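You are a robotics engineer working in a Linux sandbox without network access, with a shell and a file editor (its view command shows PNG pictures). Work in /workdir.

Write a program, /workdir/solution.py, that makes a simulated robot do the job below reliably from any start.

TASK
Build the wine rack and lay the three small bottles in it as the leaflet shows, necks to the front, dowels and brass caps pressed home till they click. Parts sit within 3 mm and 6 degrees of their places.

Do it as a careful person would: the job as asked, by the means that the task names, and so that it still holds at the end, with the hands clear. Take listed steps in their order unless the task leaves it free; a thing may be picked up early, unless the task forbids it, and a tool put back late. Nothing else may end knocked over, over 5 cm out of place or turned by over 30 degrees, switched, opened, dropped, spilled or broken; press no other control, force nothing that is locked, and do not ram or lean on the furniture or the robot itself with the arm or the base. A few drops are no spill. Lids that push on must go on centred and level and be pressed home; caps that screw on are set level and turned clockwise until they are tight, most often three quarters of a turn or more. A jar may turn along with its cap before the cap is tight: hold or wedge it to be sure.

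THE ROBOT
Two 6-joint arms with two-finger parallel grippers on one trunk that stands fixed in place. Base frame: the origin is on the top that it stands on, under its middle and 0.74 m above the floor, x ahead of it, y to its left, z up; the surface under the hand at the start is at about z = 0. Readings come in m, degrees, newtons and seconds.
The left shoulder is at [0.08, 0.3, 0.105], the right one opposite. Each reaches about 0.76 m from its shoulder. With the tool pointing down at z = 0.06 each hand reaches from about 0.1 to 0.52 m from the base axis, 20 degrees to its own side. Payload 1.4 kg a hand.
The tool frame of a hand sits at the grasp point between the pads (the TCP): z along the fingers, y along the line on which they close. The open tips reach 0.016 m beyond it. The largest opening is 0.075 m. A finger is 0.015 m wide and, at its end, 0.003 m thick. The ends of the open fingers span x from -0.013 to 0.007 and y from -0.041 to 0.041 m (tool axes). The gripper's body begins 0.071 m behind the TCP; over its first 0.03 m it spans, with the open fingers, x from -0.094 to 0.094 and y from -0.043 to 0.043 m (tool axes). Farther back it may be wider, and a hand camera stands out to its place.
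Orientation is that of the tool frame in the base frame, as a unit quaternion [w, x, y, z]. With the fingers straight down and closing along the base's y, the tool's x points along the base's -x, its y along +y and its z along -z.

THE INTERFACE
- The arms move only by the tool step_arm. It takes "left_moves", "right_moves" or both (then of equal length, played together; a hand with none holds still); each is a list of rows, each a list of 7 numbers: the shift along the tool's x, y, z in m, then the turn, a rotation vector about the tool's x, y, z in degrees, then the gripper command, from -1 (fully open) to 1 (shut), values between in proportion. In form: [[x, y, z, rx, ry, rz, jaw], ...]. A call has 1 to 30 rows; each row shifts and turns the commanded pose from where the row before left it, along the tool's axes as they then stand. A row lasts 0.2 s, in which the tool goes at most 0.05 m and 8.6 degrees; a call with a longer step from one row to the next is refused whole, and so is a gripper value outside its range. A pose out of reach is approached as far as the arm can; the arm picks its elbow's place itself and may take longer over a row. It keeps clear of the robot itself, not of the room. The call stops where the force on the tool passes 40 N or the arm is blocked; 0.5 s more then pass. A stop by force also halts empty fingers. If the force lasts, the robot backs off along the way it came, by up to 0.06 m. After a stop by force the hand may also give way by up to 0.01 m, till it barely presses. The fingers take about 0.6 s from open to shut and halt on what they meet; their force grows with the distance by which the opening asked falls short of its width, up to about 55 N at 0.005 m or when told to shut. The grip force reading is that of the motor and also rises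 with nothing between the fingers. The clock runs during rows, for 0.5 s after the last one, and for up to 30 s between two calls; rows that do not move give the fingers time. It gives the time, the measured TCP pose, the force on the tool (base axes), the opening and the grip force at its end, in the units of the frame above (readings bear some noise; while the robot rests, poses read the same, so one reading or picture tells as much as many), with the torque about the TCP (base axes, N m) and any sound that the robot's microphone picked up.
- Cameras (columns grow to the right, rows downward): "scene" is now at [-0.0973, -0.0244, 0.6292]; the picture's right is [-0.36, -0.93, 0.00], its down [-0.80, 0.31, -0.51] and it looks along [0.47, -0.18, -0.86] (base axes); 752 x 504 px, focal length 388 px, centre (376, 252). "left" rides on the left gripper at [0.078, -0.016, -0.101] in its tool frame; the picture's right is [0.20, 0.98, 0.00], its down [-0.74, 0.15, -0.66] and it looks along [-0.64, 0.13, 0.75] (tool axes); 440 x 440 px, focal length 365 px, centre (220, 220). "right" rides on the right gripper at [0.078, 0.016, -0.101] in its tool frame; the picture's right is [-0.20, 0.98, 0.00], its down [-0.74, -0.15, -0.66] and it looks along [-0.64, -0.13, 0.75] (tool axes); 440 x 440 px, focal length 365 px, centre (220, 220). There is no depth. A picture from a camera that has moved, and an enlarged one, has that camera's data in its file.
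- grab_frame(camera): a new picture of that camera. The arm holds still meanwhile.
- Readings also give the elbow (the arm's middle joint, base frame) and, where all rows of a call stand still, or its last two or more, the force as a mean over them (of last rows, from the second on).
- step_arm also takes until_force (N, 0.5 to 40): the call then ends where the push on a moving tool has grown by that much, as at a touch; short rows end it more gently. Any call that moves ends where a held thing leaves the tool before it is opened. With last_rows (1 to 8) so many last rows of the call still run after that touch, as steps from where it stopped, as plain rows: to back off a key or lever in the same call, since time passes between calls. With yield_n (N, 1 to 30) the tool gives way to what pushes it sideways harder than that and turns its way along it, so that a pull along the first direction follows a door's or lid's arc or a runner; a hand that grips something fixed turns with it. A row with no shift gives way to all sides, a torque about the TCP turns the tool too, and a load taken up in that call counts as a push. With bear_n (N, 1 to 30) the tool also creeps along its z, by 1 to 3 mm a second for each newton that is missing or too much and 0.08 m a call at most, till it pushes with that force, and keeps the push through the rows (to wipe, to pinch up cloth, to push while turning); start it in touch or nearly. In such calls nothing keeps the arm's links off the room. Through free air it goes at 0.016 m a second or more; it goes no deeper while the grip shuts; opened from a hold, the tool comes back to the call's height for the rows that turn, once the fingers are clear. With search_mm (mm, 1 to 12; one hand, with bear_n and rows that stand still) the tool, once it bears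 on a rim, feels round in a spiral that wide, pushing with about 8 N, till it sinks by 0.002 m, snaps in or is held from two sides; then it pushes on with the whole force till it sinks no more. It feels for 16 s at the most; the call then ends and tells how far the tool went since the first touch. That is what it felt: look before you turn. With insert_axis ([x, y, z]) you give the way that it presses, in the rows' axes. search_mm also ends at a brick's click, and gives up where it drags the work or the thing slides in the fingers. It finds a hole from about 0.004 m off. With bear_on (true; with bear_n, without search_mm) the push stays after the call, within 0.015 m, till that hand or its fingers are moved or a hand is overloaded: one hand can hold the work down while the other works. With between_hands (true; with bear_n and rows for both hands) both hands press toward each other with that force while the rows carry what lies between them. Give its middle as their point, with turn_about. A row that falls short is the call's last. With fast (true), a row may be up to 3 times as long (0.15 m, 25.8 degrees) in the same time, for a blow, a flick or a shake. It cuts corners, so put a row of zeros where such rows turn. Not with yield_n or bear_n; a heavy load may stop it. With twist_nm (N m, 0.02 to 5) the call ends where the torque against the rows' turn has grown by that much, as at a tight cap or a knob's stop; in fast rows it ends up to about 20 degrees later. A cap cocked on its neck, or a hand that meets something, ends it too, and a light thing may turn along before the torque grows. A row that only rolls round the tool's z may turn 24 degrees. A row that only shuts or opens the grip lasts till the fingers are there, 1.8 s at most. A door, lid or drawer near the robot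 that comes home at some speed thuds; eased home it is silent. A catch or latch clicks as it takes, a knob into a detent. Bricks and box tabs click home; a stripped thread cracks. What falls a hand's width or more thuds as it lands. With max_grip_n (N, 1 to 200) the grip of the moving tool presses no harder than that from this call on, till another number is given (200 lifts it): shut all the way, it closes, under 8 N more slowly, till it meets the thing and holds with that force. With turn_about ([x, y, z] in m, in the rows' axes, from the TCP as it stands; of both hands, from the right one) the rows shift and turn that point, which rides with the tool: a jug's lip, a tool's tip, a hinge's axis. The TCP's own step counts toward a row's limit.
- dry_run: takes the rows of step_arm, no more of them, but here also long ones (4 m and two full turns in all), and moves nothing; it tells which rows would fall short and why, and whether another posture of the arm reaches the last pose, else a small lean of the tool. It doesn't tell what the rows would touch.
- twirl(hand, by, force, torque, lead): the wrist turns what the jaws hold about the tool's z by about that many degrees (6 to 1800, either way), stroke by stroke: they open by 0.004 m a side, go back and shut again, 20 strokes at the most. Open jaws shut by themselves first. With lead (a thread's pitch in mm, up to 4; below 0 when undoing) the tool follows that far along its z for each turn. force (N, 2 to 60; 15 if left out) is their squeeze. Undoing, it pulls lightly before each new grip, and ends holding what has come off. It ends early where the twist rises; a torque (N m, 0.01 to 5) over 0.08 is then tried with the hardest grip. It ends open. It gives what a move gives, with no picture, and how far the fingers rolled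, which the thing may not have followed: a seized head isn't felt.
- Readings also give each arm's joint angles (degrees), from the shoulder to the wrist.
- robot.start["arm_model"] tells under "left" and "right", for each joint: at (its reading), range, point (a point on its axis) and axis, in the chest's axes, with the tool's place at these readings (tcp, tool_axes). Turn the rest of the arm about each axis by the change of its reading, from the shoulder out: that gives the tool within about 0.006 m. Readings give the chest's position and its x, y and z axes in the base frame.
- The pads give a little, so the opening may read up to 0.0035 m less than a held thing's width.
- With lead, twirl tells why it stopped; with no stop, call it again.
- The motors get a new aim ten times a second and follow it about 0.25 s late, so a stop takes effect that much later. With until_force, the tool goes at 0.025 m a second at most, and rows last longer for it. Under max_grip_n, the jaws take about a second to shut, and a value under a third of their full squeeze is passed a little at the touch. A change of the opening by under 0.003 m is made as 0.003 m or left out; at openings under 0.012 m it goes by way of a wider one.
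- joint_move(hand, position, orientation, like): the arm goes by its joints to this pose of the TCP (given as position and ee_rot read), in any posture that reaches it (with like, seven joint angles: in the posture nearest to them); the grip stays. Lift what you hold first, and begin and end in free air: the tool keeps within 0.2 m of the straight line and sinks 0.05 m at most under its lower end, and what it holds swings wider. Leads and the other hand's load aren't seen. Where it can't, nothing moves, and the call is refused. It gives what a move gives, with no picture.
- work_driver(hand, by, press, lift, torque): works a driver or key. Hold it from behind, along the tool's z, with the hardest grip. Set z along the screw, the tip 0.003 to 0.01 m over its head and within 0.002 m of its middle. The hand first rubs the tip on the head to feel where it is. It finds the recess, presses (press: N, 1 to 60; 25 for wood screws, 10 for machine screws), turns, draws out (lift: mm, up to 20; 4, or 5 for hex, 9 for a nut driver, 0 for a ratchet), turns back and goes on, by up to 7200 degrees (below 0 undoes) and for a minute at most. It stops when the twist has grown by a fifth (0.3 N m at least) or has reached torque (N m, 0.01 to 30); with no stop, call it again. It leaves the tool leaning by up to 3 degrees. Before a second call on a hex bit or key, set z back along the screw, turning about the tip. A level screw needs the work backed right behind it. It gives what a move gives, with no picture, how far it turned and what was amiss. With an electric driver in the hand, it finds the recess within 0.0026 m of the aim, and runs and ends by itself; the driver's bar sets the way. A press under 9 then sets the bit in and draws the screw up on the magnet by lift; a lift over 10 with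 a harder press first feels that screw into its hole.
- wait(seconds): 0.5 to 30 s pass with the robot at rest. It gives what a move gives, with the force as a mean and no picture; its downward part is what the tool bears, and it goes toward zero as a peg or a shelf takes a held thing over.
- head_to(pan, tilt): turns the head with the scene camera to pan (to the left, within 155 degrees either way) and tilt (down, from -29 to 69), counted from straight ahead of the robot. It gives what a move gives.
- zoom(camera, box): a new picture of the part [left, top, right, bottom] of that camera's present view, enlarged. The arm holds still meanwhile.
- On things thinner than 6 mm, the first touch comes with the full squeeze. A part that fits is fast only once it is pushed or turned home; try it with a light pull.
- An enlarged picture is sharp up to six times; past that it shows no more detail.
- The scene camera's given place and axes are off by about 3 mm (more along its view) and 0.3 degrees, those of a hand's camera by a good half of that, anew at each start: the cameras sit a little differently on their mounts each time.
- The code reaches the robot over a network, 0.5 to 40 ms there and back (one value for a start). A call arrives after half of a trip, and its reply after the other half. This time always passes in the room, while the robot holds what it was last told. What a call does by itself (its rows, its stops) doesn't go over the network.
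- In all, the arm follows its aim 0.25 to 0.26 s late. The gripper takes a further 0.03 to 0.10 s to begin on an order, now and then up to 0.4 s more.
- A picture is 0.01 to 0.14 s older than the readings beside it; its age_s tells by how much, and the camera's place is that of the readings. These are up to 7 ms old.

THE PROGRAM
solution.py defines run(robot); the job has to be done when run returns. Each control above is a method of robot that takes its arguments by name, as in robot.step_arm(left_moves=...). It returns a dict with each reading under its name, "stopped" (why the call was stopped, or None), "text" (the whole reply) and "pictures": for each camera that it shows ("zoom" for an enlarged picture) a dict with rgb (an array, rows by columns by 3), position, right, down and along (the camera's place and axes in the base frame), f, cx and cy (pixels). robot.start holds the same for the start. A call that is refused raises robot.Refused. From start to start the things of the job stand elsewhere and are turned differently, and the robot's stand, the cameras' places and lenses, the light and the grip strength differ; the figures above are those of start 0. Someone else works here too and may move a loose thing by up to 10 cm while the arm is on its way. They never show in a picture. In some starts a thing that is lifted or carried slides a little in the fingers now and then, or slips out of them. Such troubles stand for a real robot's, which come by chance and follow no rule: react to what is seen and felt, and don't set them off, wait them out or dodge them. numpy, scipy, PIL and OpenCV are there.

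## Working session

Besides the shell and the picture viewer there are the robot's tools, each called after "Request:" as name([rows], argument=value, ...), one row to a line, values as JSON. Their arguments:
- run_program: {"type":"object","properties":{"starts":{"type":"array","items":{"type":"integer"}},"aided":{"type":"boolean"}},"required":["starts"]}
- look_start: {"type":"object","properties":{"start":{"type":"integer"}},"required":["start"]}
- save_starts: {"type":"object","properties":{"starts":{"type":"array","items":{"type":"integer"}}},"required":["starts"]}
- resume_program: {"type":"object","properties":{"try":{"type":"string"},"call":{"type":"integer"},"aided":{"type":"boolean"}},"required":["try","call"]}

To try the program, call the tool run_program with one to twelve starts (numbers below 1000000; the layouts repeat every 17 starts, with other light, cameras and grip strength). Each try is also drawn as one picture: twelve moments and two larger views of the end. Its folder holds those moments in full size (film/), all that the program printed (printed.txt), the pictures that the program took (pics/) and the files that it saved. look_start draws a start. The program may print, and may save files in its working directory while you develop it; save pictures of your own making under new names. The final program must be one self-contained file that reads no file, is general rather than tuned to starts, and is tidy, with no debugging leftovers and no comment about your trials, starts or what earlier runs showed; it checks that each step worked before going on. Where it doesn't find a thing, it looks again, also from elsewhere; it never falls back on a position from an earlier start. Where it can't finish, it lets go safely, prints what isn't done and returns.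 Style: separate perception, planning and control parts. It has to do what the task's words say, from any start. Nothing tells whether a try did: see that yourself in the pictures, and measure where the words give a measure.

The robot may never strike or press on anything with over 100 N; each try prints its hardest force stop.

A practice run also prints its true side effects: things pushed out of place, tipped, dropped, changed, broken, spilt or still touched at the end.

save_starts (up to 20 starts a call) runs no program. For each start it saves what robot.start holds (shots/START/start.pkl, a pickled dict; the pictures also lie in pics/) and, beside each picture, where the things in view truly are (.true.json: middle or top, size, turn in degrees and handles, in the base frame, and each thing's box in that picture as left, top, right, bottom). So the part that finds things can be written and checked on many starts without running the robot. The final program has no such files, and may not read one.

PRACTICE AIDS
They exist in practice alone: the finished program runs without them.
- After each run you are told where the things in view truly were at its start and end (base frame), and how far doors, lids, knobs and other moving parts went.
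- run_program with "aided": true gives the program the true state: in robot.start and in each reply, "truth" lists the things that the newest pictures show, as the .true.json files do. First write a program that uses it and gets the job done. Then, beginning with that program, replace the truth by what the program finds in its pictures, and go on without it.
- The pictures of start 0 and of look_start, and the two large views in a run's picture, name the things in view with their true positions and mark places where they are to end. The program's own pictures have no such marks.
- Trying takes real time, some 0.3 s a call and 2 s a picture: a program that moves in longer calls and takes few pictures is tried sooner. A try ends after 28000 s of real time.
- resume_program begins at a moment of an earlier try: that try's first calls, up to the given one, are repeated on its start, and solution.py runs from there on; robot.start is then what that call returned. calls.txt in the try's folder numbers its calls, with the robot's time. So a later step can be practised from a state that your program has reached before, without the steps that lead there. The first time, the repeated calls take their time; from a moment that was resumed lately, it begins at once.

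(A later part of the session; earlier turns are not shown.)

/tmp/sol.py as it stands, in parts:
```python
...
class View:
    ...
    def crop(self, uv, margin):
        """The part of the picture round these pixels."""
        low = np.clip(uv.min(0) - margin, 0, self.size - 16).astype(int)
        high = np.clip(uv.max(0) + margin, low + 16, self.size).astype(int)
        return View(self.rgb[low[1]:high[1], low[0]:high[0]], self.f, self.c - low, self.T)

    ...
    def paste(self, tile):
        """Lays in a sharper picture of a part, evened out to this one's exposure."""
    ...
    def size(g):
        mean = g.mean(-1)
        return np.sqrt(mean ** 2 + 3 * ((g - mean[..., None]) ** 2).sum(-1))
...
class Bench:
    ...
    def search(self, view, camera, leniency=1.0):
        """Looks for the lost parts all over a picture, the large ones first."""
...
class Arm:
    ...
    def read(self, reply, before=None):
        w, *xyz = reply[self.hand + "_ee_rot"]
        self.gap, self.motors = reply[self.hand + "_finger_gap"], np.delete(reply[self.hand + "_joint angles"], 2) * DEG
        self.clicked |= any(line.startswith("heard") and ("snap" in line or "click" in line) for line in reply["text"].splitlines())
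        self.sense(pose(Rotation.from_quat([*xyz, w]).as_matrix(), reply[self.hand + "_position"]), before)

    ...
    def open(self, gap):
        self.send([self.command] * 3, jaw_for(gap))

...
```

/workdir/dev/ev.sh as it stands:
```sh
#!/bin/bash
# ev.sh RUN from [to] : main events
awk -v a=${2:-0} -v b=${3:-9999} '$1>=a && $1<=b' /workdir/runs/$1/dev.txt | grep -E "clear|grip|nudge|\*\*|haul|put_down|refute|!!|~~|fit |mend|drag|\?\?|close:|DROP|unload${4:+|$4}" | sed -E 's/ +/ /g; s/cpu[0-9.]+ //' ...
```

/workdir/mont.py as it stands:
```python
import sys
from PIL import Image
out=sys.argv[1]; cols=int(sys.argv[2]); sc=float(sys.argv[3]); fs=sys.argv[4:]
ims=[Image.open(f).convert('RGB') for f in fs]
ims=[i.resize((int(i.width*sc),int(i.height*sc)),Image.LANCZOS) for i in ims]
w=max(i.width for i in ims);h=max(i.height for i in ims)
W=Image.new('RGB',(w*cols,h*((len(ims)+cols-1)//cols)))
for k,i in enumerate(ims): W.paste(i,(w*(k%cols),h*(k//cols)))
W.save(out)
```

View /workdir/runs/032_start472/v158.jpg

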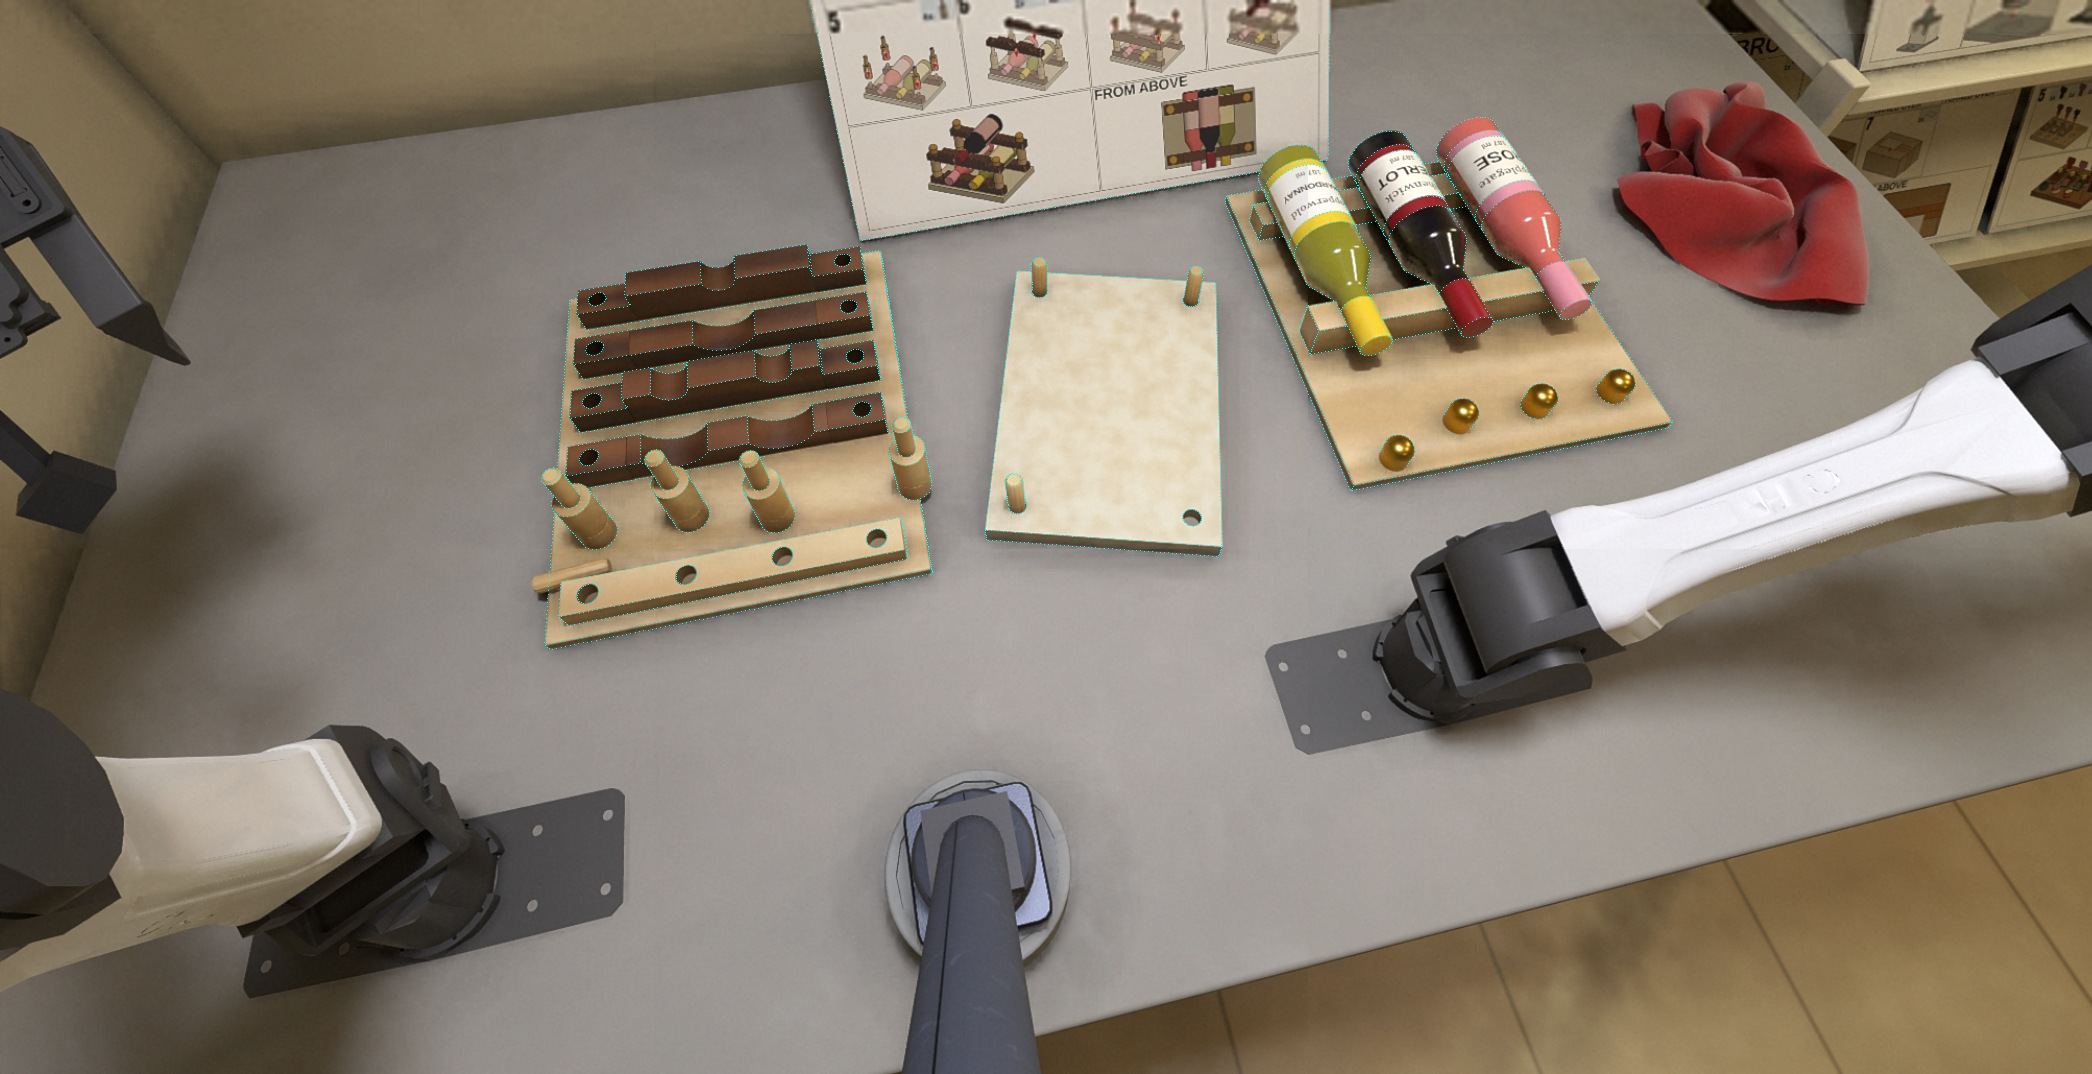

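```bash
cd /workdir; awk '$1>=121 && $1<=145' runs/032_start472/dev.txt | grep -E "look|refit|refute|inspect" | cut -c1-200; ls runs/032_start472/v1[2-4]*; python mont.py pics/m.png 3 1 runs/032_start472/v126.jpg runs/032_start472/v127.jpg runs/032_start472/v144.jpg
```

```text
121 193s     look right f364 n9 cpu0.2 
121 193s   inspect dowel3[233 233  15]
126 202s     look left f364 n7 cpu0.2 dowel3 0.52 d[0.5 1.3 0.3]
127 202s     look scene f2156 n3 cpu0.1 parts_board 0.66|post1 0.91|dowel3 0.48 d[-0.2 -0.1  1. ]
127 202s    refute dowel3[233 234  17]
140 214s    look scene f1000 n22 cpu0.2 
141 220s   inspect dowel3[232 233  16]
144 225s     look left f364 n7 cpu0.2 dowel3 0.48 d[-0.2  2.2 -0.9]
145 225s     look scene f2156 n4 cpu0.1 parts_board 0.64|post1 0.92|post2 0.93|dowel3 0.57 d[ 0.3 -0.5 -1. ]
145 225s    refute dowel3[232 235  14]
runs/032_start472/v121.jpg
runs/032_start472/v126.jpg
runs/032_start472/v127.jpg
runs/032_start472/v140.jpg
runs/032_start472/v144.jpg
runs/032_start472/v145.jpg
```

View /workdir/pics/m.png

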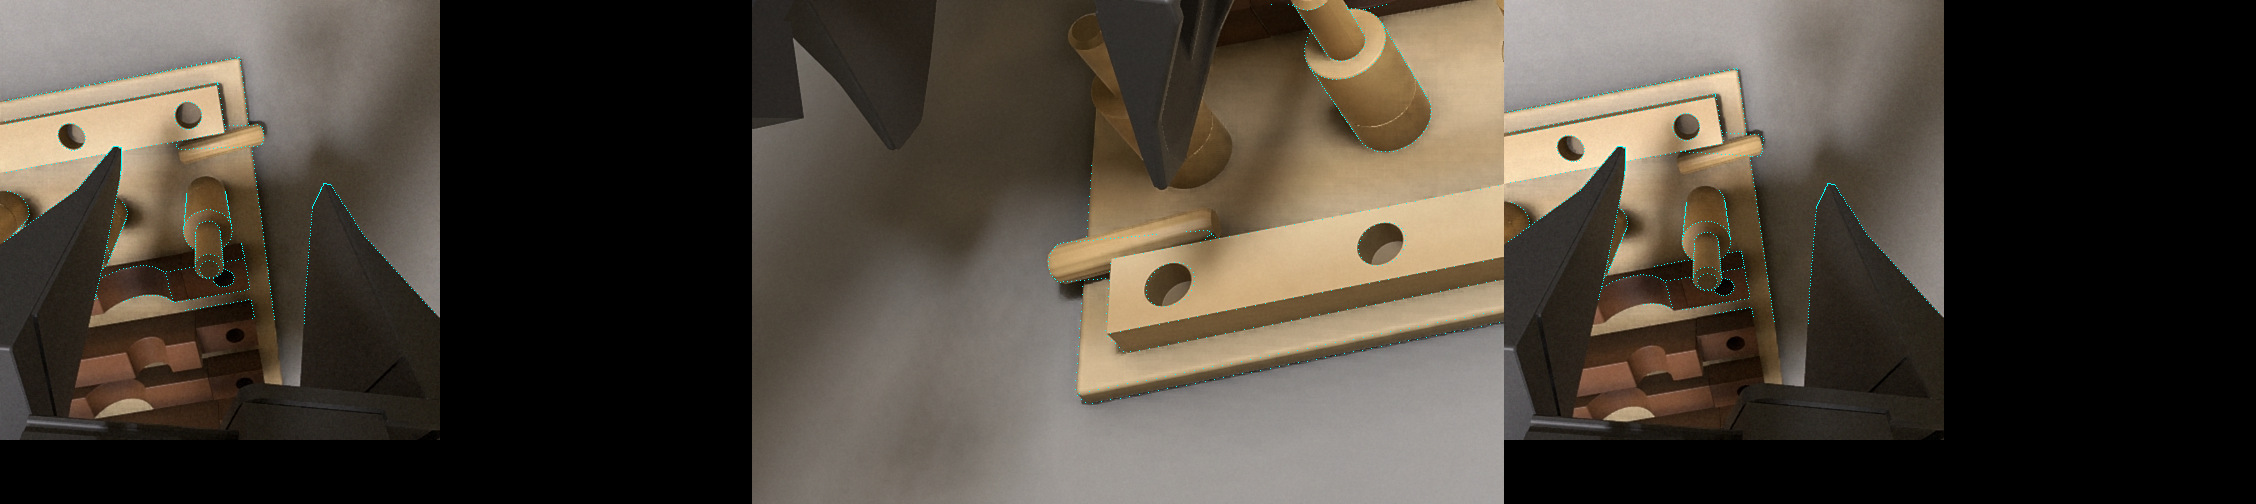

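```bash
cd /workdir; n=$(grep -m1 "DROP chard" runs/032_start475/dev.txt | cut -d' ' -f1); awk -v a=$((n-8)) -v b=$((n+75)) '$1>=a && $1<=b' runs/032_start475/dev.txt | grep -v "== adv\|aim:\|land:" | cut -c1-175; sed -n 1,128p src/20_models.py | grep -n -i -A12 "^LOOKS\|^BOTTLE"
```

```text
377 517s      look right f364 n6 cpu0.1 
380 522s      close: F [-2.  -1.3  3.3] gap 51.6 tool [ 398.5 -340.9   48.6]
382 524s     look right f364 n5 cpu0.1 bottle_board 0.85|chardonnay 0.84|merlot 0.75
382 524s       inhand [ 6.   0.  72.5] lean -78.1 roll 0.0 err [ 0.6  4.5 -0. ]
382 524s   fit right place(chardonnay 37 95)
383 525s     DROP chardonnay[ 375 -341   85] at [ 311.8 -202.3   94.5]
384 527s     **  the chardonnay slipped out
384 527s  free_hands
386 530s   survey
403 538s    look scene f1000 n22 cpu0.3 dowel3 0.37
404 546s    survey: lost [] plinth [ 0.4  4.2 -0. ] top_back [-0.6  4.5 -0. ] top_neck [-0.4  4.9 -0.3] merlot [ 0.7  4.  -0.5] chardonnay [ 1.8  4.2 -2. ] dowel1 [-0.8  4.  -
404 546s    grip chardonnay[ 277 -239   42] hold(right lean -90 x 6 z 72 slack 9 cost 2.3 head -96 roll -11)
407 551s      look right f364 n10 cpu0.1 chardonnay 0.74 d[-0.8  0.4  1.2]
410 555s      close: F [0.2 1.8 4.3] gap 51.4 tool [ 274.6 -261.9   48.6]
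412 557s     look right f364 n7 cpu0.1 chardonnay 0.78 d[ 0.8  1.4 -0.3]
412 557s       inhand [ 8.3 -0.1 72.1] lean -90.1 roll -0.0 err [1.6 5.1 1.6]
412 557s   fit right place(chardonnay 37 95)
415 563s     look right f364 n7 cpu0.1 chardonnay 0.72 d[ 0.1 -0.5 -0.3]
415 563s       inhand [ 8.4 -0.1 72.1] lean -90.1 roll -0.1 err [-1.1  4.3  0.6]
415 563s    lay right place(chardonnay 37 95) 
417 565s      look right f364 n7 cpu0.1 bottle_board 0.43|chardonnay 0.69
417 565s        inhand [ 8.4 -0.1 72.1] lean -90.0 roll -0.1 err [-0.7  4.1  0.2]
418 565s      look scene f1577 n11 cpu0.1 bottle_board 0.53|chardonnay 0.79
420 568s     seat: F [0.6 2.3 5.3] gap 51.2 chardonnay at [36.  94.1 50.5] ax [0.1 0. ] err [-1.3  4.1  0.5]
424 572s     look right f364 n7 cpu0.2 
424 572s    fit: chardonnay at [36.1 93.6 50.2] ax [0.5 0.5] err [-1.8  3.5  1.1] plinth err [0.4 4.2 0. ]
424 572s    grip post3[263  36  50] hold(right lean 14 x 0 z 45 slack 9 cost 0.2 head 60 roll 0)
429 580s      look right f364 n10 cpu0.1 
435 588s      close: F [-3.  -3.7  0. ] gap 22.6 tool [263.1  33.8  53.6]
437 589s     look right f364 n9 cpu0.1 post3 0.70 d[-0.8  0.7  0.2]
437 589s       inhand [-2.  0. 44.] lean 15.1 roll -0.2 err [-0.1  3.8 -0. ]
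437 589s   fit right place(post -95 60)
440 592s     look right f364 n11 cpu0.1 post3 0.76 d[ 0.6 -0.4  0.4]
440 592s       inhand [-2.  0. 44.] lean 15.2 roll -0.2 err [-0.1  4.2  0.1]
440 592s    thread right place(post -95 60) 
442 594s      look right f922 n8 cpu0.1 post3 0.77|fin 0.45
442 594s        inhand [-2.1  0.  44. ] lean 15.2 roll -0.2 err [ 0.   4.4 -0. ]
443 594s      look scene f1774 n10 cpu0.1 post3 0.93
446 600s     seat: F [7.7 7.9 2.7] gap 22.6 post3 at [-96.4  58.1  36.6] ax [0.  0.1] err [ 0.7  5.3 -0.4]
450 604s     look right f364 n10 cpu0.2 post3 0.77 d[-1.6  0.9 -0.3]
450 604s    fit: post3 at [-95.9  58.7  36.2] ax [ 0.1 -0.3] err [ 0.   4.7 -0.8] plinth err [ 0.5  4.2 -0. ]
450 604s    grip post1[175  97  41] hold(right lean 14 x 0 z 45 slack 9 cost 0.3 head 74 roll 0)
453 609s      look right f364 n8 cpu0.1 
457 614s      close: F [-1.4 -1.2  4.2] gap 22.4 tool [175.8  97.2  46. ]
36:BOTTLE = Turned([(0, 0, 0), (23.5, 0, 0.3), (26, 3, 0), (26, 19, 0.6), (26, 26, 0.6), (26, 78.5, 0.6), (26, 89.5, 0.6),
37-                 (26, 114, 0), (12, 140, 0), (12, 152.5, 1), (12, 190, 0.6), (0, 190, 0)],
38-                [(26, 2, 114), (19, 113, 127), (12, 126, 190)])
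39-SHAPES = {
40-    "leaflet": slab(2, 420, 297),
41-    "parts board": Group((slab(290, 250, 9), np.eye(4)),
42-                         (slab(24, 222, 15, [(0, y, 15, 7) for y in (-93, -31, 31, 93)]), shift(-123 * MM, 0, 9 * MM))),
43-    "bottle board": Group((slab(290, 250, 9), np.eye(4)), cradle(-19, 30, 8, 13), cradle(101, 19, 11, 27)),
44-    "plinth": slab(230, 160, 16, [(x, y, 16, 6.3) for x, y in CORNERS]),
45-    "low back rail": rail(20, [37, -37], 13, 27),
46-    "low neck rail": rail(32, [37, -37], 11, 13),
47-    "top back rail": rail(20, [0], 13, 27),
48-    "top neck rail": rail(32, [0], 11, 13),
--
57:BOTTLES = ["rose", "chardonnay", "merlot"]
58-FIXTURES = ["leaflet"] + BOARDS
59-SUPPORTS = BOARDS + ["plinth"] + RAILS
60-KIT = FIXTURES + ["plinth"] + BOTTLES + RAILS + 4 * ["cap"] + 4 * ["post"] + 4 * ["dowel"]
61-
62-
63-class Place:
64-    """A part's place in the plinth's frame, whose y points to the back, and the places of the pegs that it goes over."""
65-
66-    def __init__(self, kind, x, y, z, pegs=()):
67-        self.kind, self.pegs, self.part, self.mends = kind, pegs, None, 0
68-        self.local = shift(x * MM, y * MM, z * MM) @ turn(EX, np.pi / 2 * (kind in BOTTLES))
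69-        self.clicks = kind in ("dowel", "cap")
--
100:LOOKS = {
101-    "leaflet": ((0.3, 0.01, 0.06), (0.3, 0.08, 0.13), [(0, y, z) for y in (-185, -40, 40, 185) for z in (20, 50)]),
102-    "parts board": (*WOOD, [(x, y, 9) for x in (-140, -95, -50) for y in (-115, -60, 0, 60, 115)]),
103-    "bottle board": (*WOOD, [(x, y, 9) for x in (-140, -95, -50) for y in (-115, -60, 0, 60, 115)]),
104-    "plinth": ((0.33, 0.01, 0.06), (0.22, 0.08, 0.13), [(x, y, 16) for x in (-105, 0, 105) for y in (-45, 0, 45)]),
105-    **{kind: ((-0.9, 0.3, 0.2), (0.65, 0.15, 0.22), [(x, 0, 9) for x in (-102, -65, 0, 65, 102)]) for kind in RAILS},
106-    "rose": ((0, 0.37, -0.13), (0.5, 0.15, 0.15), CAPSULE),
107-    "chardonnay": ((-0.14, 0.12, 1.0), (0.5, 0.12, 0.35), CAPSULE),
108-    "merlot": ((-0.85, 1.05, -0.13), (0.7, 0.35, 0.25), CAPSULE),
109-    "cap": ((-0.7, 0.25, 1.0), (0.9, 0.22, 0.45), [(0, 0, z) for z in (2, 7, 12)]),
110-    "post": (*WOOD, [(0, 0, z) for z in (8, 25, 45, 75)]),
111-    "dowel": (*WOOD, [(0, 0, z) for z in (8, 24, 40)]),
112-}
113:BOTTLE_WEIGHT = 3.0
114-DRAG, DRAG_RADIUS = 8.0, 0.125
115-WORK_AREA = np.array([(-0.04, -0.66), (0.56, 0.46)])
116-
117-SIDE = {"left": 1.0, "right": -1.0}
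118-JOINT_LOW = np.array([-148, -88, 2, -88, 2, -118]) * DEG
119-JOINT_HIGH = np.array([173, 118, 175, 88, 178, 118]) * DEG
120-FINGER_SECTIONS = [(15.7, -5.85, 6.05, 0.1, 2.8), (-11.4, -29.4, 6.3, 0.8, 7.45), (-40, -51.4, 6.4, 2.7, 19.2),
121-                   (-48, -68, 6.5, 3, 25), (-56, -97, 6.5, 3, 26)]
122-FINGERS = {1: Loft(FINGER_SECTIONS, 2), -1: Loft([(z, a, b, -d, -c) for z, a, b, c, d in FINGER_SECTIONS], 2)}
123-PALM = Shape(np.array([[(-97, -42, -85), (7, 42, -54)], [(-72, -28, -140), (-16, 28, -85)]]) * MM)
124-HAND_CAMERA = Shape(np.array([[(68, -27, -124), (98, 27, -92)], [(-16, -20, -124), (80, 20, -110)]]) * MM)
125-ARM_PLATES = Shape(np.array([[(24, y - 100, 0), (96, y + 100, 20)] for y in (300, -300)]) * MM)
```

```bash
cd /workdir; python - <<'E'
from PIL import Image
import glob
def last(run): return sorted(glob.glob(f'/workdir/runs/{run}/v*.jpg'), key=lambda f:int(f.split('/v')[-1][:-4]))
ims=[]
for run in ('032_start475','032_start473','032_start476','032_start478'):
    fs=[f for f in last(run) if Image.open(f).size[0]>1500]
    im=Image.open(fs[-1]); w,h=im.size; print(fs[-1],im.size)
    ims.append(im.crop((int(w*.33),int(h*.02),int(w*.33)+760,int(h*.02)+640)))
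W=Image.new('RGB',(1520,1280))
for i,im in enumerate(ims): W.paste(im,((i%2)*760,(i//2)*640))
W.save('pics/m.png')
E
```

```text
/workdir/runs/032_start475/v761.jpg (2293, 1228)
/workdir/runs/032_start473/v692.jpg (2184, 1104)
/workdir/runs/032_start476/v1198.jpg (2037, 1054)
/workdir/runs/032_start478/v1103.jpg (2293, 1208)
```

View /workdir/pics/m.png

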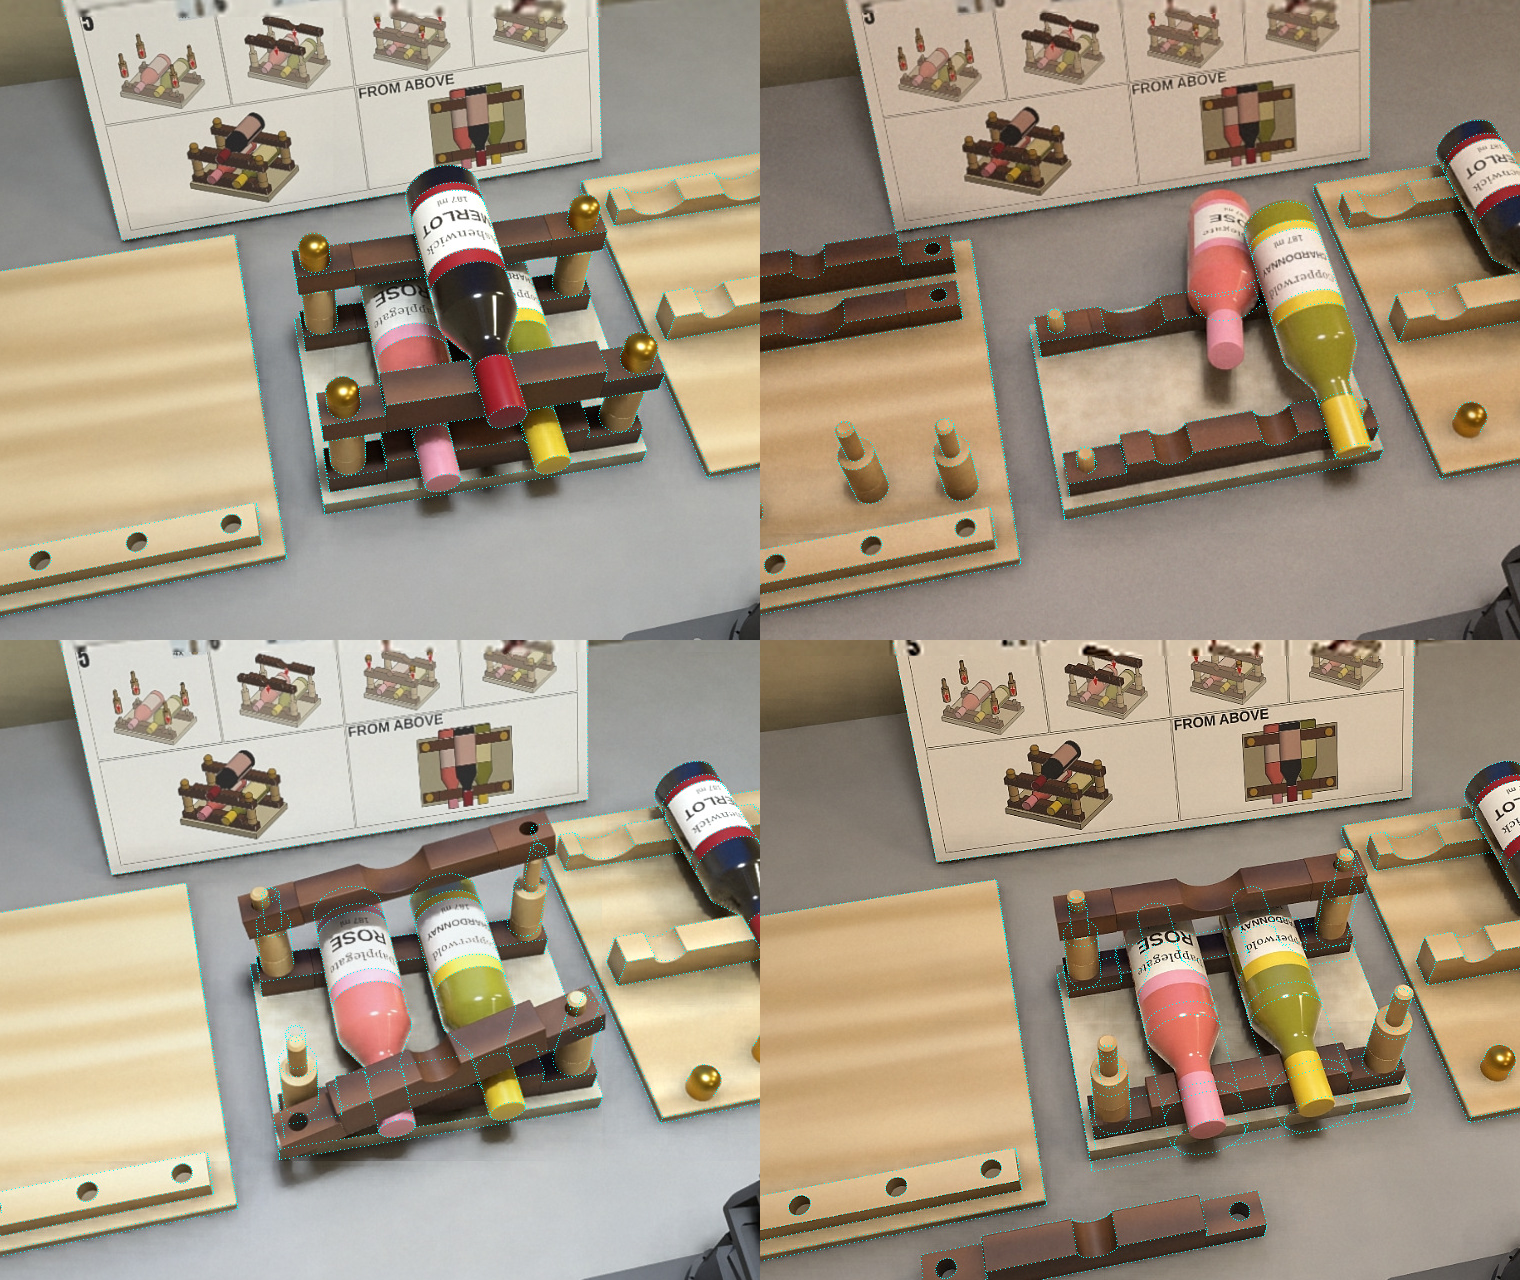

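```bash
cd /workdir; cat > dev/nat.py <<'E'
"""nat.py GLOB: natural slips, slides and moves"""
import glob, sys, re
for run in sorted(glob.glob('/workdir/runs/' + sys.argv[1])):
    try: L = open(run + '/dev.txt').read().splitlines()
    except FileNotFoundError: continue
    out, lastdrop, grip, ng = [], -99, '', 0
    for l in L:
        if not l[:1].isdigit(): continue
        n = int(l.split()[0])
        if 'DROP' in l: lastdrop = n
        if ' grip ' in l: grip = l.split('grip ')[1].split('[')[0]; ng += 1
        if '** ' in l and ('left the tool' in l or 'slipped' in l) and n > lastdrop + 4: out.append('SLIP %s@%s g%d' % (grip, l.split()[1], ng))
        m = re.search(r'~~ refit (\S+) (held|loose|fitted) (\S+) \[(.*?)\]', l)
        if m and float(m[3]) > .5:
            d = sum(float(x) ** 2 for x in m[4].split()) ** .5
            if d > 2.5: out.append('%s %s %.0fmm@%s g%d' % ('slide' if m[2] == 'held' else 'moved', m[1], d, l.split()[1], ng))
        if 'is not where' in l and '** ' in l: out.append('gone %s@%s g%d' % (l.split('the ')[1].split(' is')[0], l.split()[1], ng))
    print(run[14:], '; '.join(out[:7]))
E
python dev/nat.py '0[23][12]_*'; python dev/nat.py '019_*'; python dev/nat.py '030_*'
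```

```text
021_start129 moved dowel0 3mm@108s g2
022_start119 
022_start120 moved low_back 3mm@333s g8; moved low_neck 5mm@342s g9
022_start121 
022_start123 slide post2 4mm@473s g13
022_start127 slide dowel0 4mm@96s g2; slide dowel1 3mm@142s g4; slide post0 3mm@512s g16; slide post1 4mm@557s g17
022_start129 
022_start130 slide dowel3 3mm@220s g5; slide post1 4mm@463s g13
022_start131 gone dowel@200s g3; gone dowel@360s g8; moved rose 3mm@560s g11; slide rose 8mm@567s g11
022_start132 SLIP low_back@296s g7
022_start134 slide dowel3 3mm@148s g3; moved dowel0 5mm@343s g6; SLIP low_back@470s g9
022_start135 gone dowel@228s g5
031_start459 SLIP low_neck@357s g9
031_start460 slide dowel2 3mm@180s g3; slide top_back 3mm@694s g18; slide cap2 3mm@794s g20
031_start461 
031_start462 
031_start463 slide dowel3 3mm@233s g5; slide low_back 3mm@275s g6
031_start464 
031_start465 slide top_back 5mm@622s g17; slide merlot 3mm@854s g23
031_start466 
031_start467 gone dowel@253s g5
031_start468 slide dowel1 3mm@187s g3
031_start469 moved dowel0 3mm@132s g2
031_start470 
032_start471 moved dowel3 6mm@238s g5; gone low back rail@354s g8
032_start472 gone dowel@202s g3; gone dowel@225s g3; gone dowel@298s g3; moved dowel3 11mm@507s g3; gone dowel@507s g3
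032_start473 gone plinth@238s g5; gone rose@600s g14
032_start474 slide dowel3 3mm@171s g3; moved plinth 14mm@486s g12; gone dowel@489s g12; gone post@512s g12; gone dowel@560s g13; moved plinth 4mm@609s g14; gone dowel@612s g14
032_start475 gone low back rail@463s g12
032_start476 moved plinth 15mm@525s g14; gone dowel@527s g14; gone dowel@889s g22; gone top back rail@1068s g24; gone top neck rail@1734s g27
032_start478 gone plinth@722s g19; gone post@777s g20; gone plinth@836s g21; gone plinth@891s g22; slide top_neck 3mm@950s g23; gone post@1011s g24
032_start480 moved plinth 6mm@338s g8
019_start105 
019_start107 
019_start108 gone dowel@582s g16
019_start111 
019_start112 
019_start116 
030_start255 
030_start256 moved dowel0 9mm@120s g2; slide dowel0 16mm@133s g2; slide dowel3 6mm@359s g7
030_start257 
030_start258 slide post1 4mm@625s g16
030_start259 
030_start261 moved dowel3 3mm@331s g8
030_start262 slide dowel1 9mm@665s g12
030_start263 
```

```bash
cd /workdir; dev/ev.sh 032_start476 330 780 "aim:|land:|seat:" | grep -v "close:" | cut -c1-150 | head -90
```

```text
333 465s aim: off 0.7 F [-0.9 3.4 0.8] gap 51.2 chardonnay at [37.5 94.4 56.4] ax [-0.2 -0. ] err [-2.8 0.1 0.3]
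334 467s seat: F [0.9 1.9 4.6] gap 51.2 chardonnay at [36.3 94.7 49.7] ax [ 0.2 -0.1] err [-3.5 0.4 -0.4]
338 471s grip post2[260 94 50] hold(right lean 14 x 0 z 45 slack 9 cost 0.5 head 59 roll 0)
351 489s fit right place(post -95 60)
359 496s aim: off 0.5 F [6.4 5.7 1.3] gap 22.5 post2 at [-95.1 58.7 57.9] ax [0.5 0.1] err [-1. -0.1 -0.2]
360 499s land: F [-0.7 1.2 3.9] gap 22.5 post2 at [-94.6 58.3 46.2] ax [-0.2 1.2] err [-1.6 -0.1 -0.9]
361 500s seat: F [8.3 5.4 2.6] gap 22.5 post2 at [-94. 58.5 36.2] ax [-0. 0.2] err [-1.2 -0.9 -0.9]
365 504s DROP-MOVE plinth [-19. 48.5 0. ] -2 deg
365 504s grip post0[150 49 41] hold(left lean 14 x 0 z 45 slack 9 cost 0.3 head -74 roll 0)
375 522s fit left place(post -95 -60)
378 525s ~~ refit plinth loose 0.60 [11.7 -9. -0. ] [0. 0. 3.3]
380 527s ~~ refit dowel2 built in 0.02 [0. 0. 0.] [0. 0. 0.]
380 527s refute dowel2[226 -16 28]
380 527s ** the dowel is not where it was
382 531s put_down left 
404 563s grip post0[255 95 50] hold(right lean 25 x 0 z 45 slack 9 cost 1.3 head 60 roll 0)
413 578s fit right place(post -95 -60)
418 583s ~~ refit dowel2 built in 0.85 [ 4.2 -3.1 0.3] [ 0.4 -0.9 -0. ]
421 585s aim: off 0.1 F [-0.4 1. 2.9] gap 22.5 post0 at [-93.2 -53.9 57.1] ax [-0. -0.9] err [-1.9 0.3 -1. ]
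422 587s land: F [-0.2 0.4 3.7] gap 22.5 post0 at [-94.2 -51.3 48.1] ax [-0.6 -0.9] err [-2.3 -0.4 -0.9]
424 590s seat: F [2.9 7.4 0.8] gap 22.5 post0 at [-94.5 -52.2 36.6] ax [ 0.5 -0.3] err [-1.8 0.2 -0.5]
428 594s ?? flaw is not square post0 at [-92.5 -54.6 37.7] ax [-0.2 0.8] err [-4.4 -2.4 0.6]
428 594s mend place(post -95 -60) hold(right lean 14 x 0 z 45 slack 9 cost 0.0 head 44 roll 0)
428 594s grip post0[235 -56 79] hold(right lean 14 x 0 z 45 slack 9 cost 0.0 head 44 roll 0)
435 604s ~~ refit post0 fitted 0.78 [0. 0. 0.] [0. 0. 0.]
439 607s ~~ refit post0 fitted 0.77 [0. 0. 0.] [0. 0. 0.]
444 614s seat: F [ 1.7 1.5 11.9] gap 22.5 post0 at [-93.8 -54. 37.4] ax [ 0.1 -0.1] err [-2.1 -2.1 0.3]
448 618s ?? flaw is not square post0 at [-93.6 -57.2 38.4] ax [-0.3 0.9] err [-4.5 -2. 1.3]
448 618s mend place(post -95 -60) hold(right lean 14 x 0 z 45 slack 9 cost 0.0 head 44 roll 0)
448 618s grip post0[232 -55 79] hold(right lean 14 x 0 z 45 slack 9 cost 0.0 head 44 roll 0)
455 628s ~~ refit post0 fitted 0.72 [0. 0. 0.] [0. 0. 0.]
460 632s ~~ refit post0 fitted 0.72 [0. 0. 0.] [0. 0. 0.]
465 639s seat: F [-4.1 -4.9 9.1] gap 22.5 post0 at [-93.6 -54.9 37.8] ax [0.5 0.1] err [-2.8 -2.6 0.8]
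469 643s grip post1[260 157 50] hold(right lean 25 x 0 z 45 slack 9 cost 0.9 head 59 roll 0)
477 656s fit right place(post 95 60)
480 662s ~~ refit plinth loose 0.90 [0. 0. 0.] [0. 0. 0.]
482 664s ~~ refit dowel3 built in 0.87 [3.4 3.4 1.1] [ 1.7 -0. 0.1]
484 666s aim: off 0.5 F [0.1 2.2 3.4] gap 22.5 post1 at [93.2 67.7 58. ] ax [ 0.8 -0.9] err [-1.6 -0.8 -1. ]
485 668s land: F [1.5 1.8 8.1] gap 22.5 post1 at [93.4 67.3 51. ] ax [ 0.6 -0.1] err [-1.5 -0.8 -1. ]
488 672s seat: F [6.4 1.8 3.4] gap 22.5 post1 at [94.2 67.4 35.6] ax [0.3 0.1] err [-1.2 -0.5 -1.4]
492 676s ?? flaw is not square post1 at [92.6 63.6 37.2] ax [1.3 2. ] err [-3.1 0.6 0.2]
505 691s mend place(post 95 60) hold(right lean 14 x 0 z 45 slack 9 cost 0.1 head -30 roll 0)
505 691s grip post1[ 348 -247 78] hold(right lean 14 x 0 z 45 slack 9 cost 0.1 head -30 roll 0)
512 700s ~~ refit post1 fitted 0.74 [0. 0. 0.] [0. 0. 0.]
515 703s ~~ refit post1 fitted 0.73 [0. 0. 0.] [0. 0. 0.]
517 706s seat: F [-6.3 -1.2 -2.2] gap 22.5 post1 at [93.6 64.9 36.7] ax [ 0. -0.2] err [-2.6 0.5 -0.3]
521 710s ?? flaw is not square post1 at [93.4 63.5 38.1] ax [1.1 1.8] err [-3.4 1.1 1. ]
521 710s mend place(post 95 60) hold(right lean 14 x 0 z 45 slack 9 cost 0.0 head -15 roll 0)
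521 710s grip post1[ 348 -247 79] hold(right lean 14 x 0 z 45 slack 9 cost 0.0 head -15 roll 0)
528 719s ~~ refit post1 fitted 0.78 [0. 0. 0.] [0. 0. 0.]
531 721s ~~ refit post1 fitted 0.80 [0. 0. 0.] [0. 0. 0.]
534 725s seat: F [-7.1 -2.3 3. ] gap 22.5 post1 at [94.2 65.8 37.2] ax [-0.2 0.1] err [-2.5 0.2 0.1]
538 729s grip post3[260 219 50] hold(right lean 35 x 0 z 45 slack 9 cost 1.5 head 75 roll 0)
552 749s fit right place(post 95 -60)
557 756s ~~ refit dowel0 built in 0.65 [1.2 2.2 0.3] [ 0.1 -1.1 -0. ]
563 762s aim: off 1.5 F [ 4.1 -0.4 4.1] gap 22.5 post3 at [ 92.7 -54.8 58.2] ax [ 0.7 -1.1] err [-1.1 -0.7 -0.8]
564 764s land: F [-1.9 -0.8 8.2] gap 22.5 post3 at [ 93.8 -54.3 50.6] ax [-1.1 0.6] err [-1.4 -0.6 -1.4]
571 773s aim: off 0.7 F [3.3 0.8 3.2] gap 22.5 post3 at [ 91.7 -55.7 58.5] ax [ 0.4 -0.5] err [-1.5 -0.4 -0.5]
572 775s land: F [-2. 1.5 10.4] gap 22.5 post3 at [ 94.6 -56.6 50.6] ax [-1.8 1.6] err [-1.1 -0.8 -1.4]
577 781s ~~ refit dowel0 built in 0.73 [ 0.4 0.3 -0.2] [ 1. -0.9 -0. ]
582 785s aim: off 0.5 F [1.1 1.8 2.4] gap 22.5 post3 at [ 92.6 -54.2 59.7] ax [ 0.7 -1.1] err [-1.5 -0.5 -0.3]
583 788s land: F [-2.2 1.7 11.6] gap 22.5 post3 at [ 94.9 -54.1 51.2] ax [-1.2 1.1] err [-1. -0.5 -0.8]
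590 795s aim: off 1.2 F [-1.4 -2.4 -4.2] gap 22.5 post3 at [ 88.3 -52.9 65.1] ax [ 1.2 -1.7] err [-1.5 -0.6 -0.9]
591 797s land: F [-1.7 2. 10.6] gap 22.5 post3 at [ 90.1 -53.5 51.3] ax [-1.8 1.8] err [-1.7 -1.4 -0.7]
594 800s ~~ refit post3 held 0.93 [-1.5 0.3 0. ] [-0.2 2.1 -0. ]
594 800s ~~ refit dowel0 built in 0.64 [0. 0. 0.] [0. 0. 0.]
600 805s aim: off 0.4 F [0.5 1.6 2. ] gap 22.5 post3 at [ 92.2 -55.8 58. ] ax [0.7 1. ] err [-1.6 -1.1 -1. ]
601 808s land: F [-3. 2.9 10.5] gap 22.5 post3 at [ 92.4 -58.1 51.1] ax [-0.8 3.3] err [-1.2 -0.2 -1. ]
606 813s aim: off 0.3 F [ 2.4 -0.7 2.4] gap 22.5 post3 at [ 91.9 -54.6 57.6] ax [ 0.5 -0.7] err [-0.6 -0.8 -0.4]
607 815s land: F [-2.2 -0.4 10.4] gap 22.5 post3 at [ 93. -56.5 50.4] ax [-1.2 1.4] err [-1. -0.5 -1.7]
619 827s aim: off 0.3 F [3.1 1.2 3.8] gap 22.5 post3 at [ 90.1 -54.4 58.4] ax [ 0.8 -0.9] err [-1.4 -0.1 -0.6]
620 829s land: F [-0.6 0.1 9. ] gap 22.5 post3 at [ 92.1 -55. 50.7] ax [-1.1 1.1] err [-1.6 -0.8 -1.3]
630 841s aim: off 0.8 F [0.6 2.9 2.2] gap 22.5 post3 at [ 92.2 -53.8 59.1] ax [ 0.4 -0.8] err [-1.8 0.1 -0.9]
631 843s land: F [-2.4 2. 11.1] gap 22.5 post3 at [ 94.7 -54.5 51.1] ax [-1.8 1.4] err [-1. -0.9 -1. ]
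632 844s ** the post does not go in
634 847s put_down right 
655 872s grip post3[ 271 -521 49] hold(right lean 14 x 0 z 45 slack 9 cost 0.8 head -45 roll 0)
663 882s fit right place(post 95 -60)
668 889s ~~ refit dowel0 built in 0.25 [0. 0. 0.] [0. 0. 0.]
668 889s refute dowel0[ 224 -241 28]
668 889s ** the dowel is not where it was
670 892s put_down right 
692 918s grip post3[ 357 -325 50] hold(right lean 25 x 0 z 45 slack 9 cost 1.6 head 0 roll 0)
700 929s fit right place(post 95 -60)
703 932s ~~ refit plinth loose 0.61 [-0.1 -2.3 0. ] [-0. -0. 0.8]
705 934s ~~ refit dowel0 built in 0.90 [-1. -1.6 0. ] [0.3 0.2 0. ]
711 940s aim: off 0.8 F [-0.5 1.2 2.2] gap 22.5 post3 at [ 91.6 -57.9 57.1] ax [ 0.7 -1.5] err [-2.1 0.2 0.2]
712 942s land: F [-0.2 1. 3.3] gap 22.5 post3 at [ 92.2 -58.5 46.5] ax [-0.4 0.5] err [-1.3 0.3 -0.4]
713 944s seat: F [1.2 5.2 4.9] gap 22.5 post3 at [ 92.6 -58.9 36.2] ax [ 0. -0.1] err [-1.2 -0.4 -0.6]
717 948s grip top_back[406 125 19] hold(right lean 29 x -34 z 19 slack 7 cost 2.7 head 90 roll 0)
```

```bash
cd /workdir; awk '$1>=735 && $1<=775' runs/032_start476/dev.txt | grep -v "== adv" | cut -c1-170 | head -36; echo; dev/ev.sh 032_start473 340 470 | grep -v close: | head -30
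```

```text
738 975s      aim: off 1.0 F [-2.5 -0.4  0.4] gap 23.5 top_back at [  0.4  61.9 120.9] ax [0.  0.4] yaw 1.9 err [-0.6 -0.5 -0.2]
739 977s      land: F [ 0.9 -0.6  5.9] gap 23.5 top_back at [ -0.5  64.5 118.6] ax [0.2 0.2] yaw 1.9 err [-1.   0.4 -0.6]
746 984s      aim: off 0.7 F [5.9 1.4 1.6] gap 23.5 top_back at [  0.1  62.6 125.5] ax [ 0.5 -0.2] yaw 2.1 err [-1.  -0.3  0.3]
747 986s      land: F [1.6 1.5 7.1] gap 23.5 top_back at [ -0.2  63.1 115.5] ax [0.2 1.3] yaw 1.6 err [-1.2 -0.9  0.4]
748 988s      push: 3 F [-1.4 -0.3  4.7] gap 23.5 top_back at [ -0.2  63.1 115.4] ax [0.2 1.3] yaw 1.6 err [-1.2  0.1  1.2]
749 989s      push: 7 F [-0.5 -0.4  8.5] gap 23.5 top_back at [  2.8  63.8 113.8] ax [-0.7  1.2] yaw 1.5 err [-0.7 -0.8  0.6]
753 992s      ~~ refit top_back held 0.87 [-0.1 -1.4 -1.4] [-0.1  3.8  0.4]
753 992s      look right f364 n11 cpu0.4 low_neck 0.58|top_back 0.88|post0 0.20|dowel2 0.22
753 992s        inhand [-33.1  -0.   20.5] lean 34.2 roll 0.0 err [-1.1 -0.9  0.2]
754 992s      look scene f2152 n11 cpu0.3 bottle_board 0.52|low_back 0.50|top_back 0.83 d[-0.   0.5 -0.2]|post1 0.06|post2 0.37|dowel3 0.20|dowel1 0.05
759 998s      aim: off 1.1 F [3.5 2.  1. ] gap 23.5 top_back at [  1.8  62.5 128. ] ax [-0.9  0.1] yaw 2.0 err [-1.1  0.4 -0.1]
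760 1000s      land: F [1.7 1.7 7.2] gap 23.5 top_back at [  1.6  64.5 116.4] ax [-1.1  1.7] yaw 2.1 err [-0.8 -0.4 -0.7]
761 1002s      push: 3 F [1.7 0.3 5.3] gap 23.5 top_back at [  1.6  64.5 116.3] ax [-1.1  1.8] yaw 2.1 err [-0.8 -0.4 -0.8]
762 1004s      push: 7 F [ 1.8  0.3 10.4] gap 23.5 top_back at [  5.4  65.2 113.6] ax [-2.3  1.7] yaw 2.0 err [-1.3 -0.1 -0.5]
765 1007s      aim: off 0.6 F [7.1 0.8 3.4] gap 23.5 top_back at [ -0.   62.5 125.7] ax [-0.2  0.4] yaw 2.1 err [-1.   0.1  0.6]
766 1009s      land: F [-0.9 -0.7  5.9] gap 23.5 top_back at [ -0.4  63.8 114.8] ax [-0.4  1.3] yaw 2.1 err [-0.5 -0.6 -0.4]
767 1010s      push: 3 F [-0.7  0.   5.5] gap 23.5 top_back at [  0.3  64.  114.4] ax [-0.6  1.3] yaw 2.1 err [-0.4 -0.2  0.3]
768 1012s      push: 7 F [ 2.  -0.2  9.9] gap 23.5 top_back at [  3.   64.4 112.6] ax [-1.4  1.2] yaw 1.9 err [-1.1 -0.8  0.4]
772 1015s      ~~ refit top_back held 0.78 [-0.1 -0.8 -1.2] [-0.1  3.2  0.1]
772 1015s      look right f364 n11 cpu0.4 low_neck 0.54|top_back 0.88|post0 0.20|dowel2 0.20
772 1015s        inhand [-33.7   0.   20. ] lean 37.4 roll 0.0 err [-1.4 -0.   0.4]
773 1015s      look scene f2152 n10 cpu0.3 bottle_board 0.54|low_back 0.56|top_back 0.84|post1 0.07|dowel3 0.21

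340 474s haul: miss [ 0.6 -1.1 -0.3] 0.5deg F [-7.7 -4.7 -2.3] gap 23.7 low_back at [-23.2 52.3 16.6] ax [-0. -1.5] yaw 24.0 err [ 2.4 1.2 -0.4]
343 478s haul: miss [ 0.9 0. -0.3] 0.3deg F [-7.5 -4. -1.6] gap 23.7 low_back at [-22.5 55.3 16.6] ax [ 0. -1.3] yaw 24.5 err [ 2.3 1.3 -0.4]
346 482s haul: miss [-0.5 -0.3 -0. ] -0.1deg F [-5.1 -4.9 -1.4] gap 23.7 low_back at [-24.2 56.2 16.3] ax [ 0.1 -1.3] yaw 25.3 err [ 2.5 1.4 -0.7]
349 485s haul: miss [ 0.5 -0.6 -0. ] 0.1deg F [7.4 3.9 0.7] gap 23.7 low_back at [-7.6 58.4 16.3] ax [-0.2 -1.5] yaw 8.4 err [ 1.9 1.5 -0.7]
352 486s ~~ refit low_back fitted 0.90 [0. 0. 0.] [0. 0. 0.]
355 488s ~~ refit low_back fitted 0.87 [0. 0. 0.] [0. 0. 0.]
360 493s grip low_neck[362 128 25] hold(left lean 20 x 0 z 19 slack 9 cost 0.7 head -90 roll 0)
373 514s fit left place(low neck rail 0 -60)
404 550s grip rose[ 377 -503 43] hold(right lean -78 x 7 z 72 slack 9 cost 0.3 head 0 roll 0)
421 573s fit right place(rose -37 95)
422 574s DROP rose[ 375 -504 83] at [ 330.7 -154.9 124.5]
423 578s !! heard: thud
423 578s ** the rose slipped out
438 596s grip rose[ 365 -180 48] hold(right lean -66 x 7 z 72 slack 9 cost 1.0 head -21 roll 0)
441 600s ~~ refit rose loose 0.23 [0. 0. 0.] [0. 0. 0.]
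441 600s refute rose[ 365 -180 48]
441 600s ** the rose is not where it was
456 621s grip chardonnay[ 376 -343 43] hold(right lean -78 x 7 z 72 slack 9 cost 0.1 head 0 roll 0)
466 632s fit right place(chardonnay 37 95)
```

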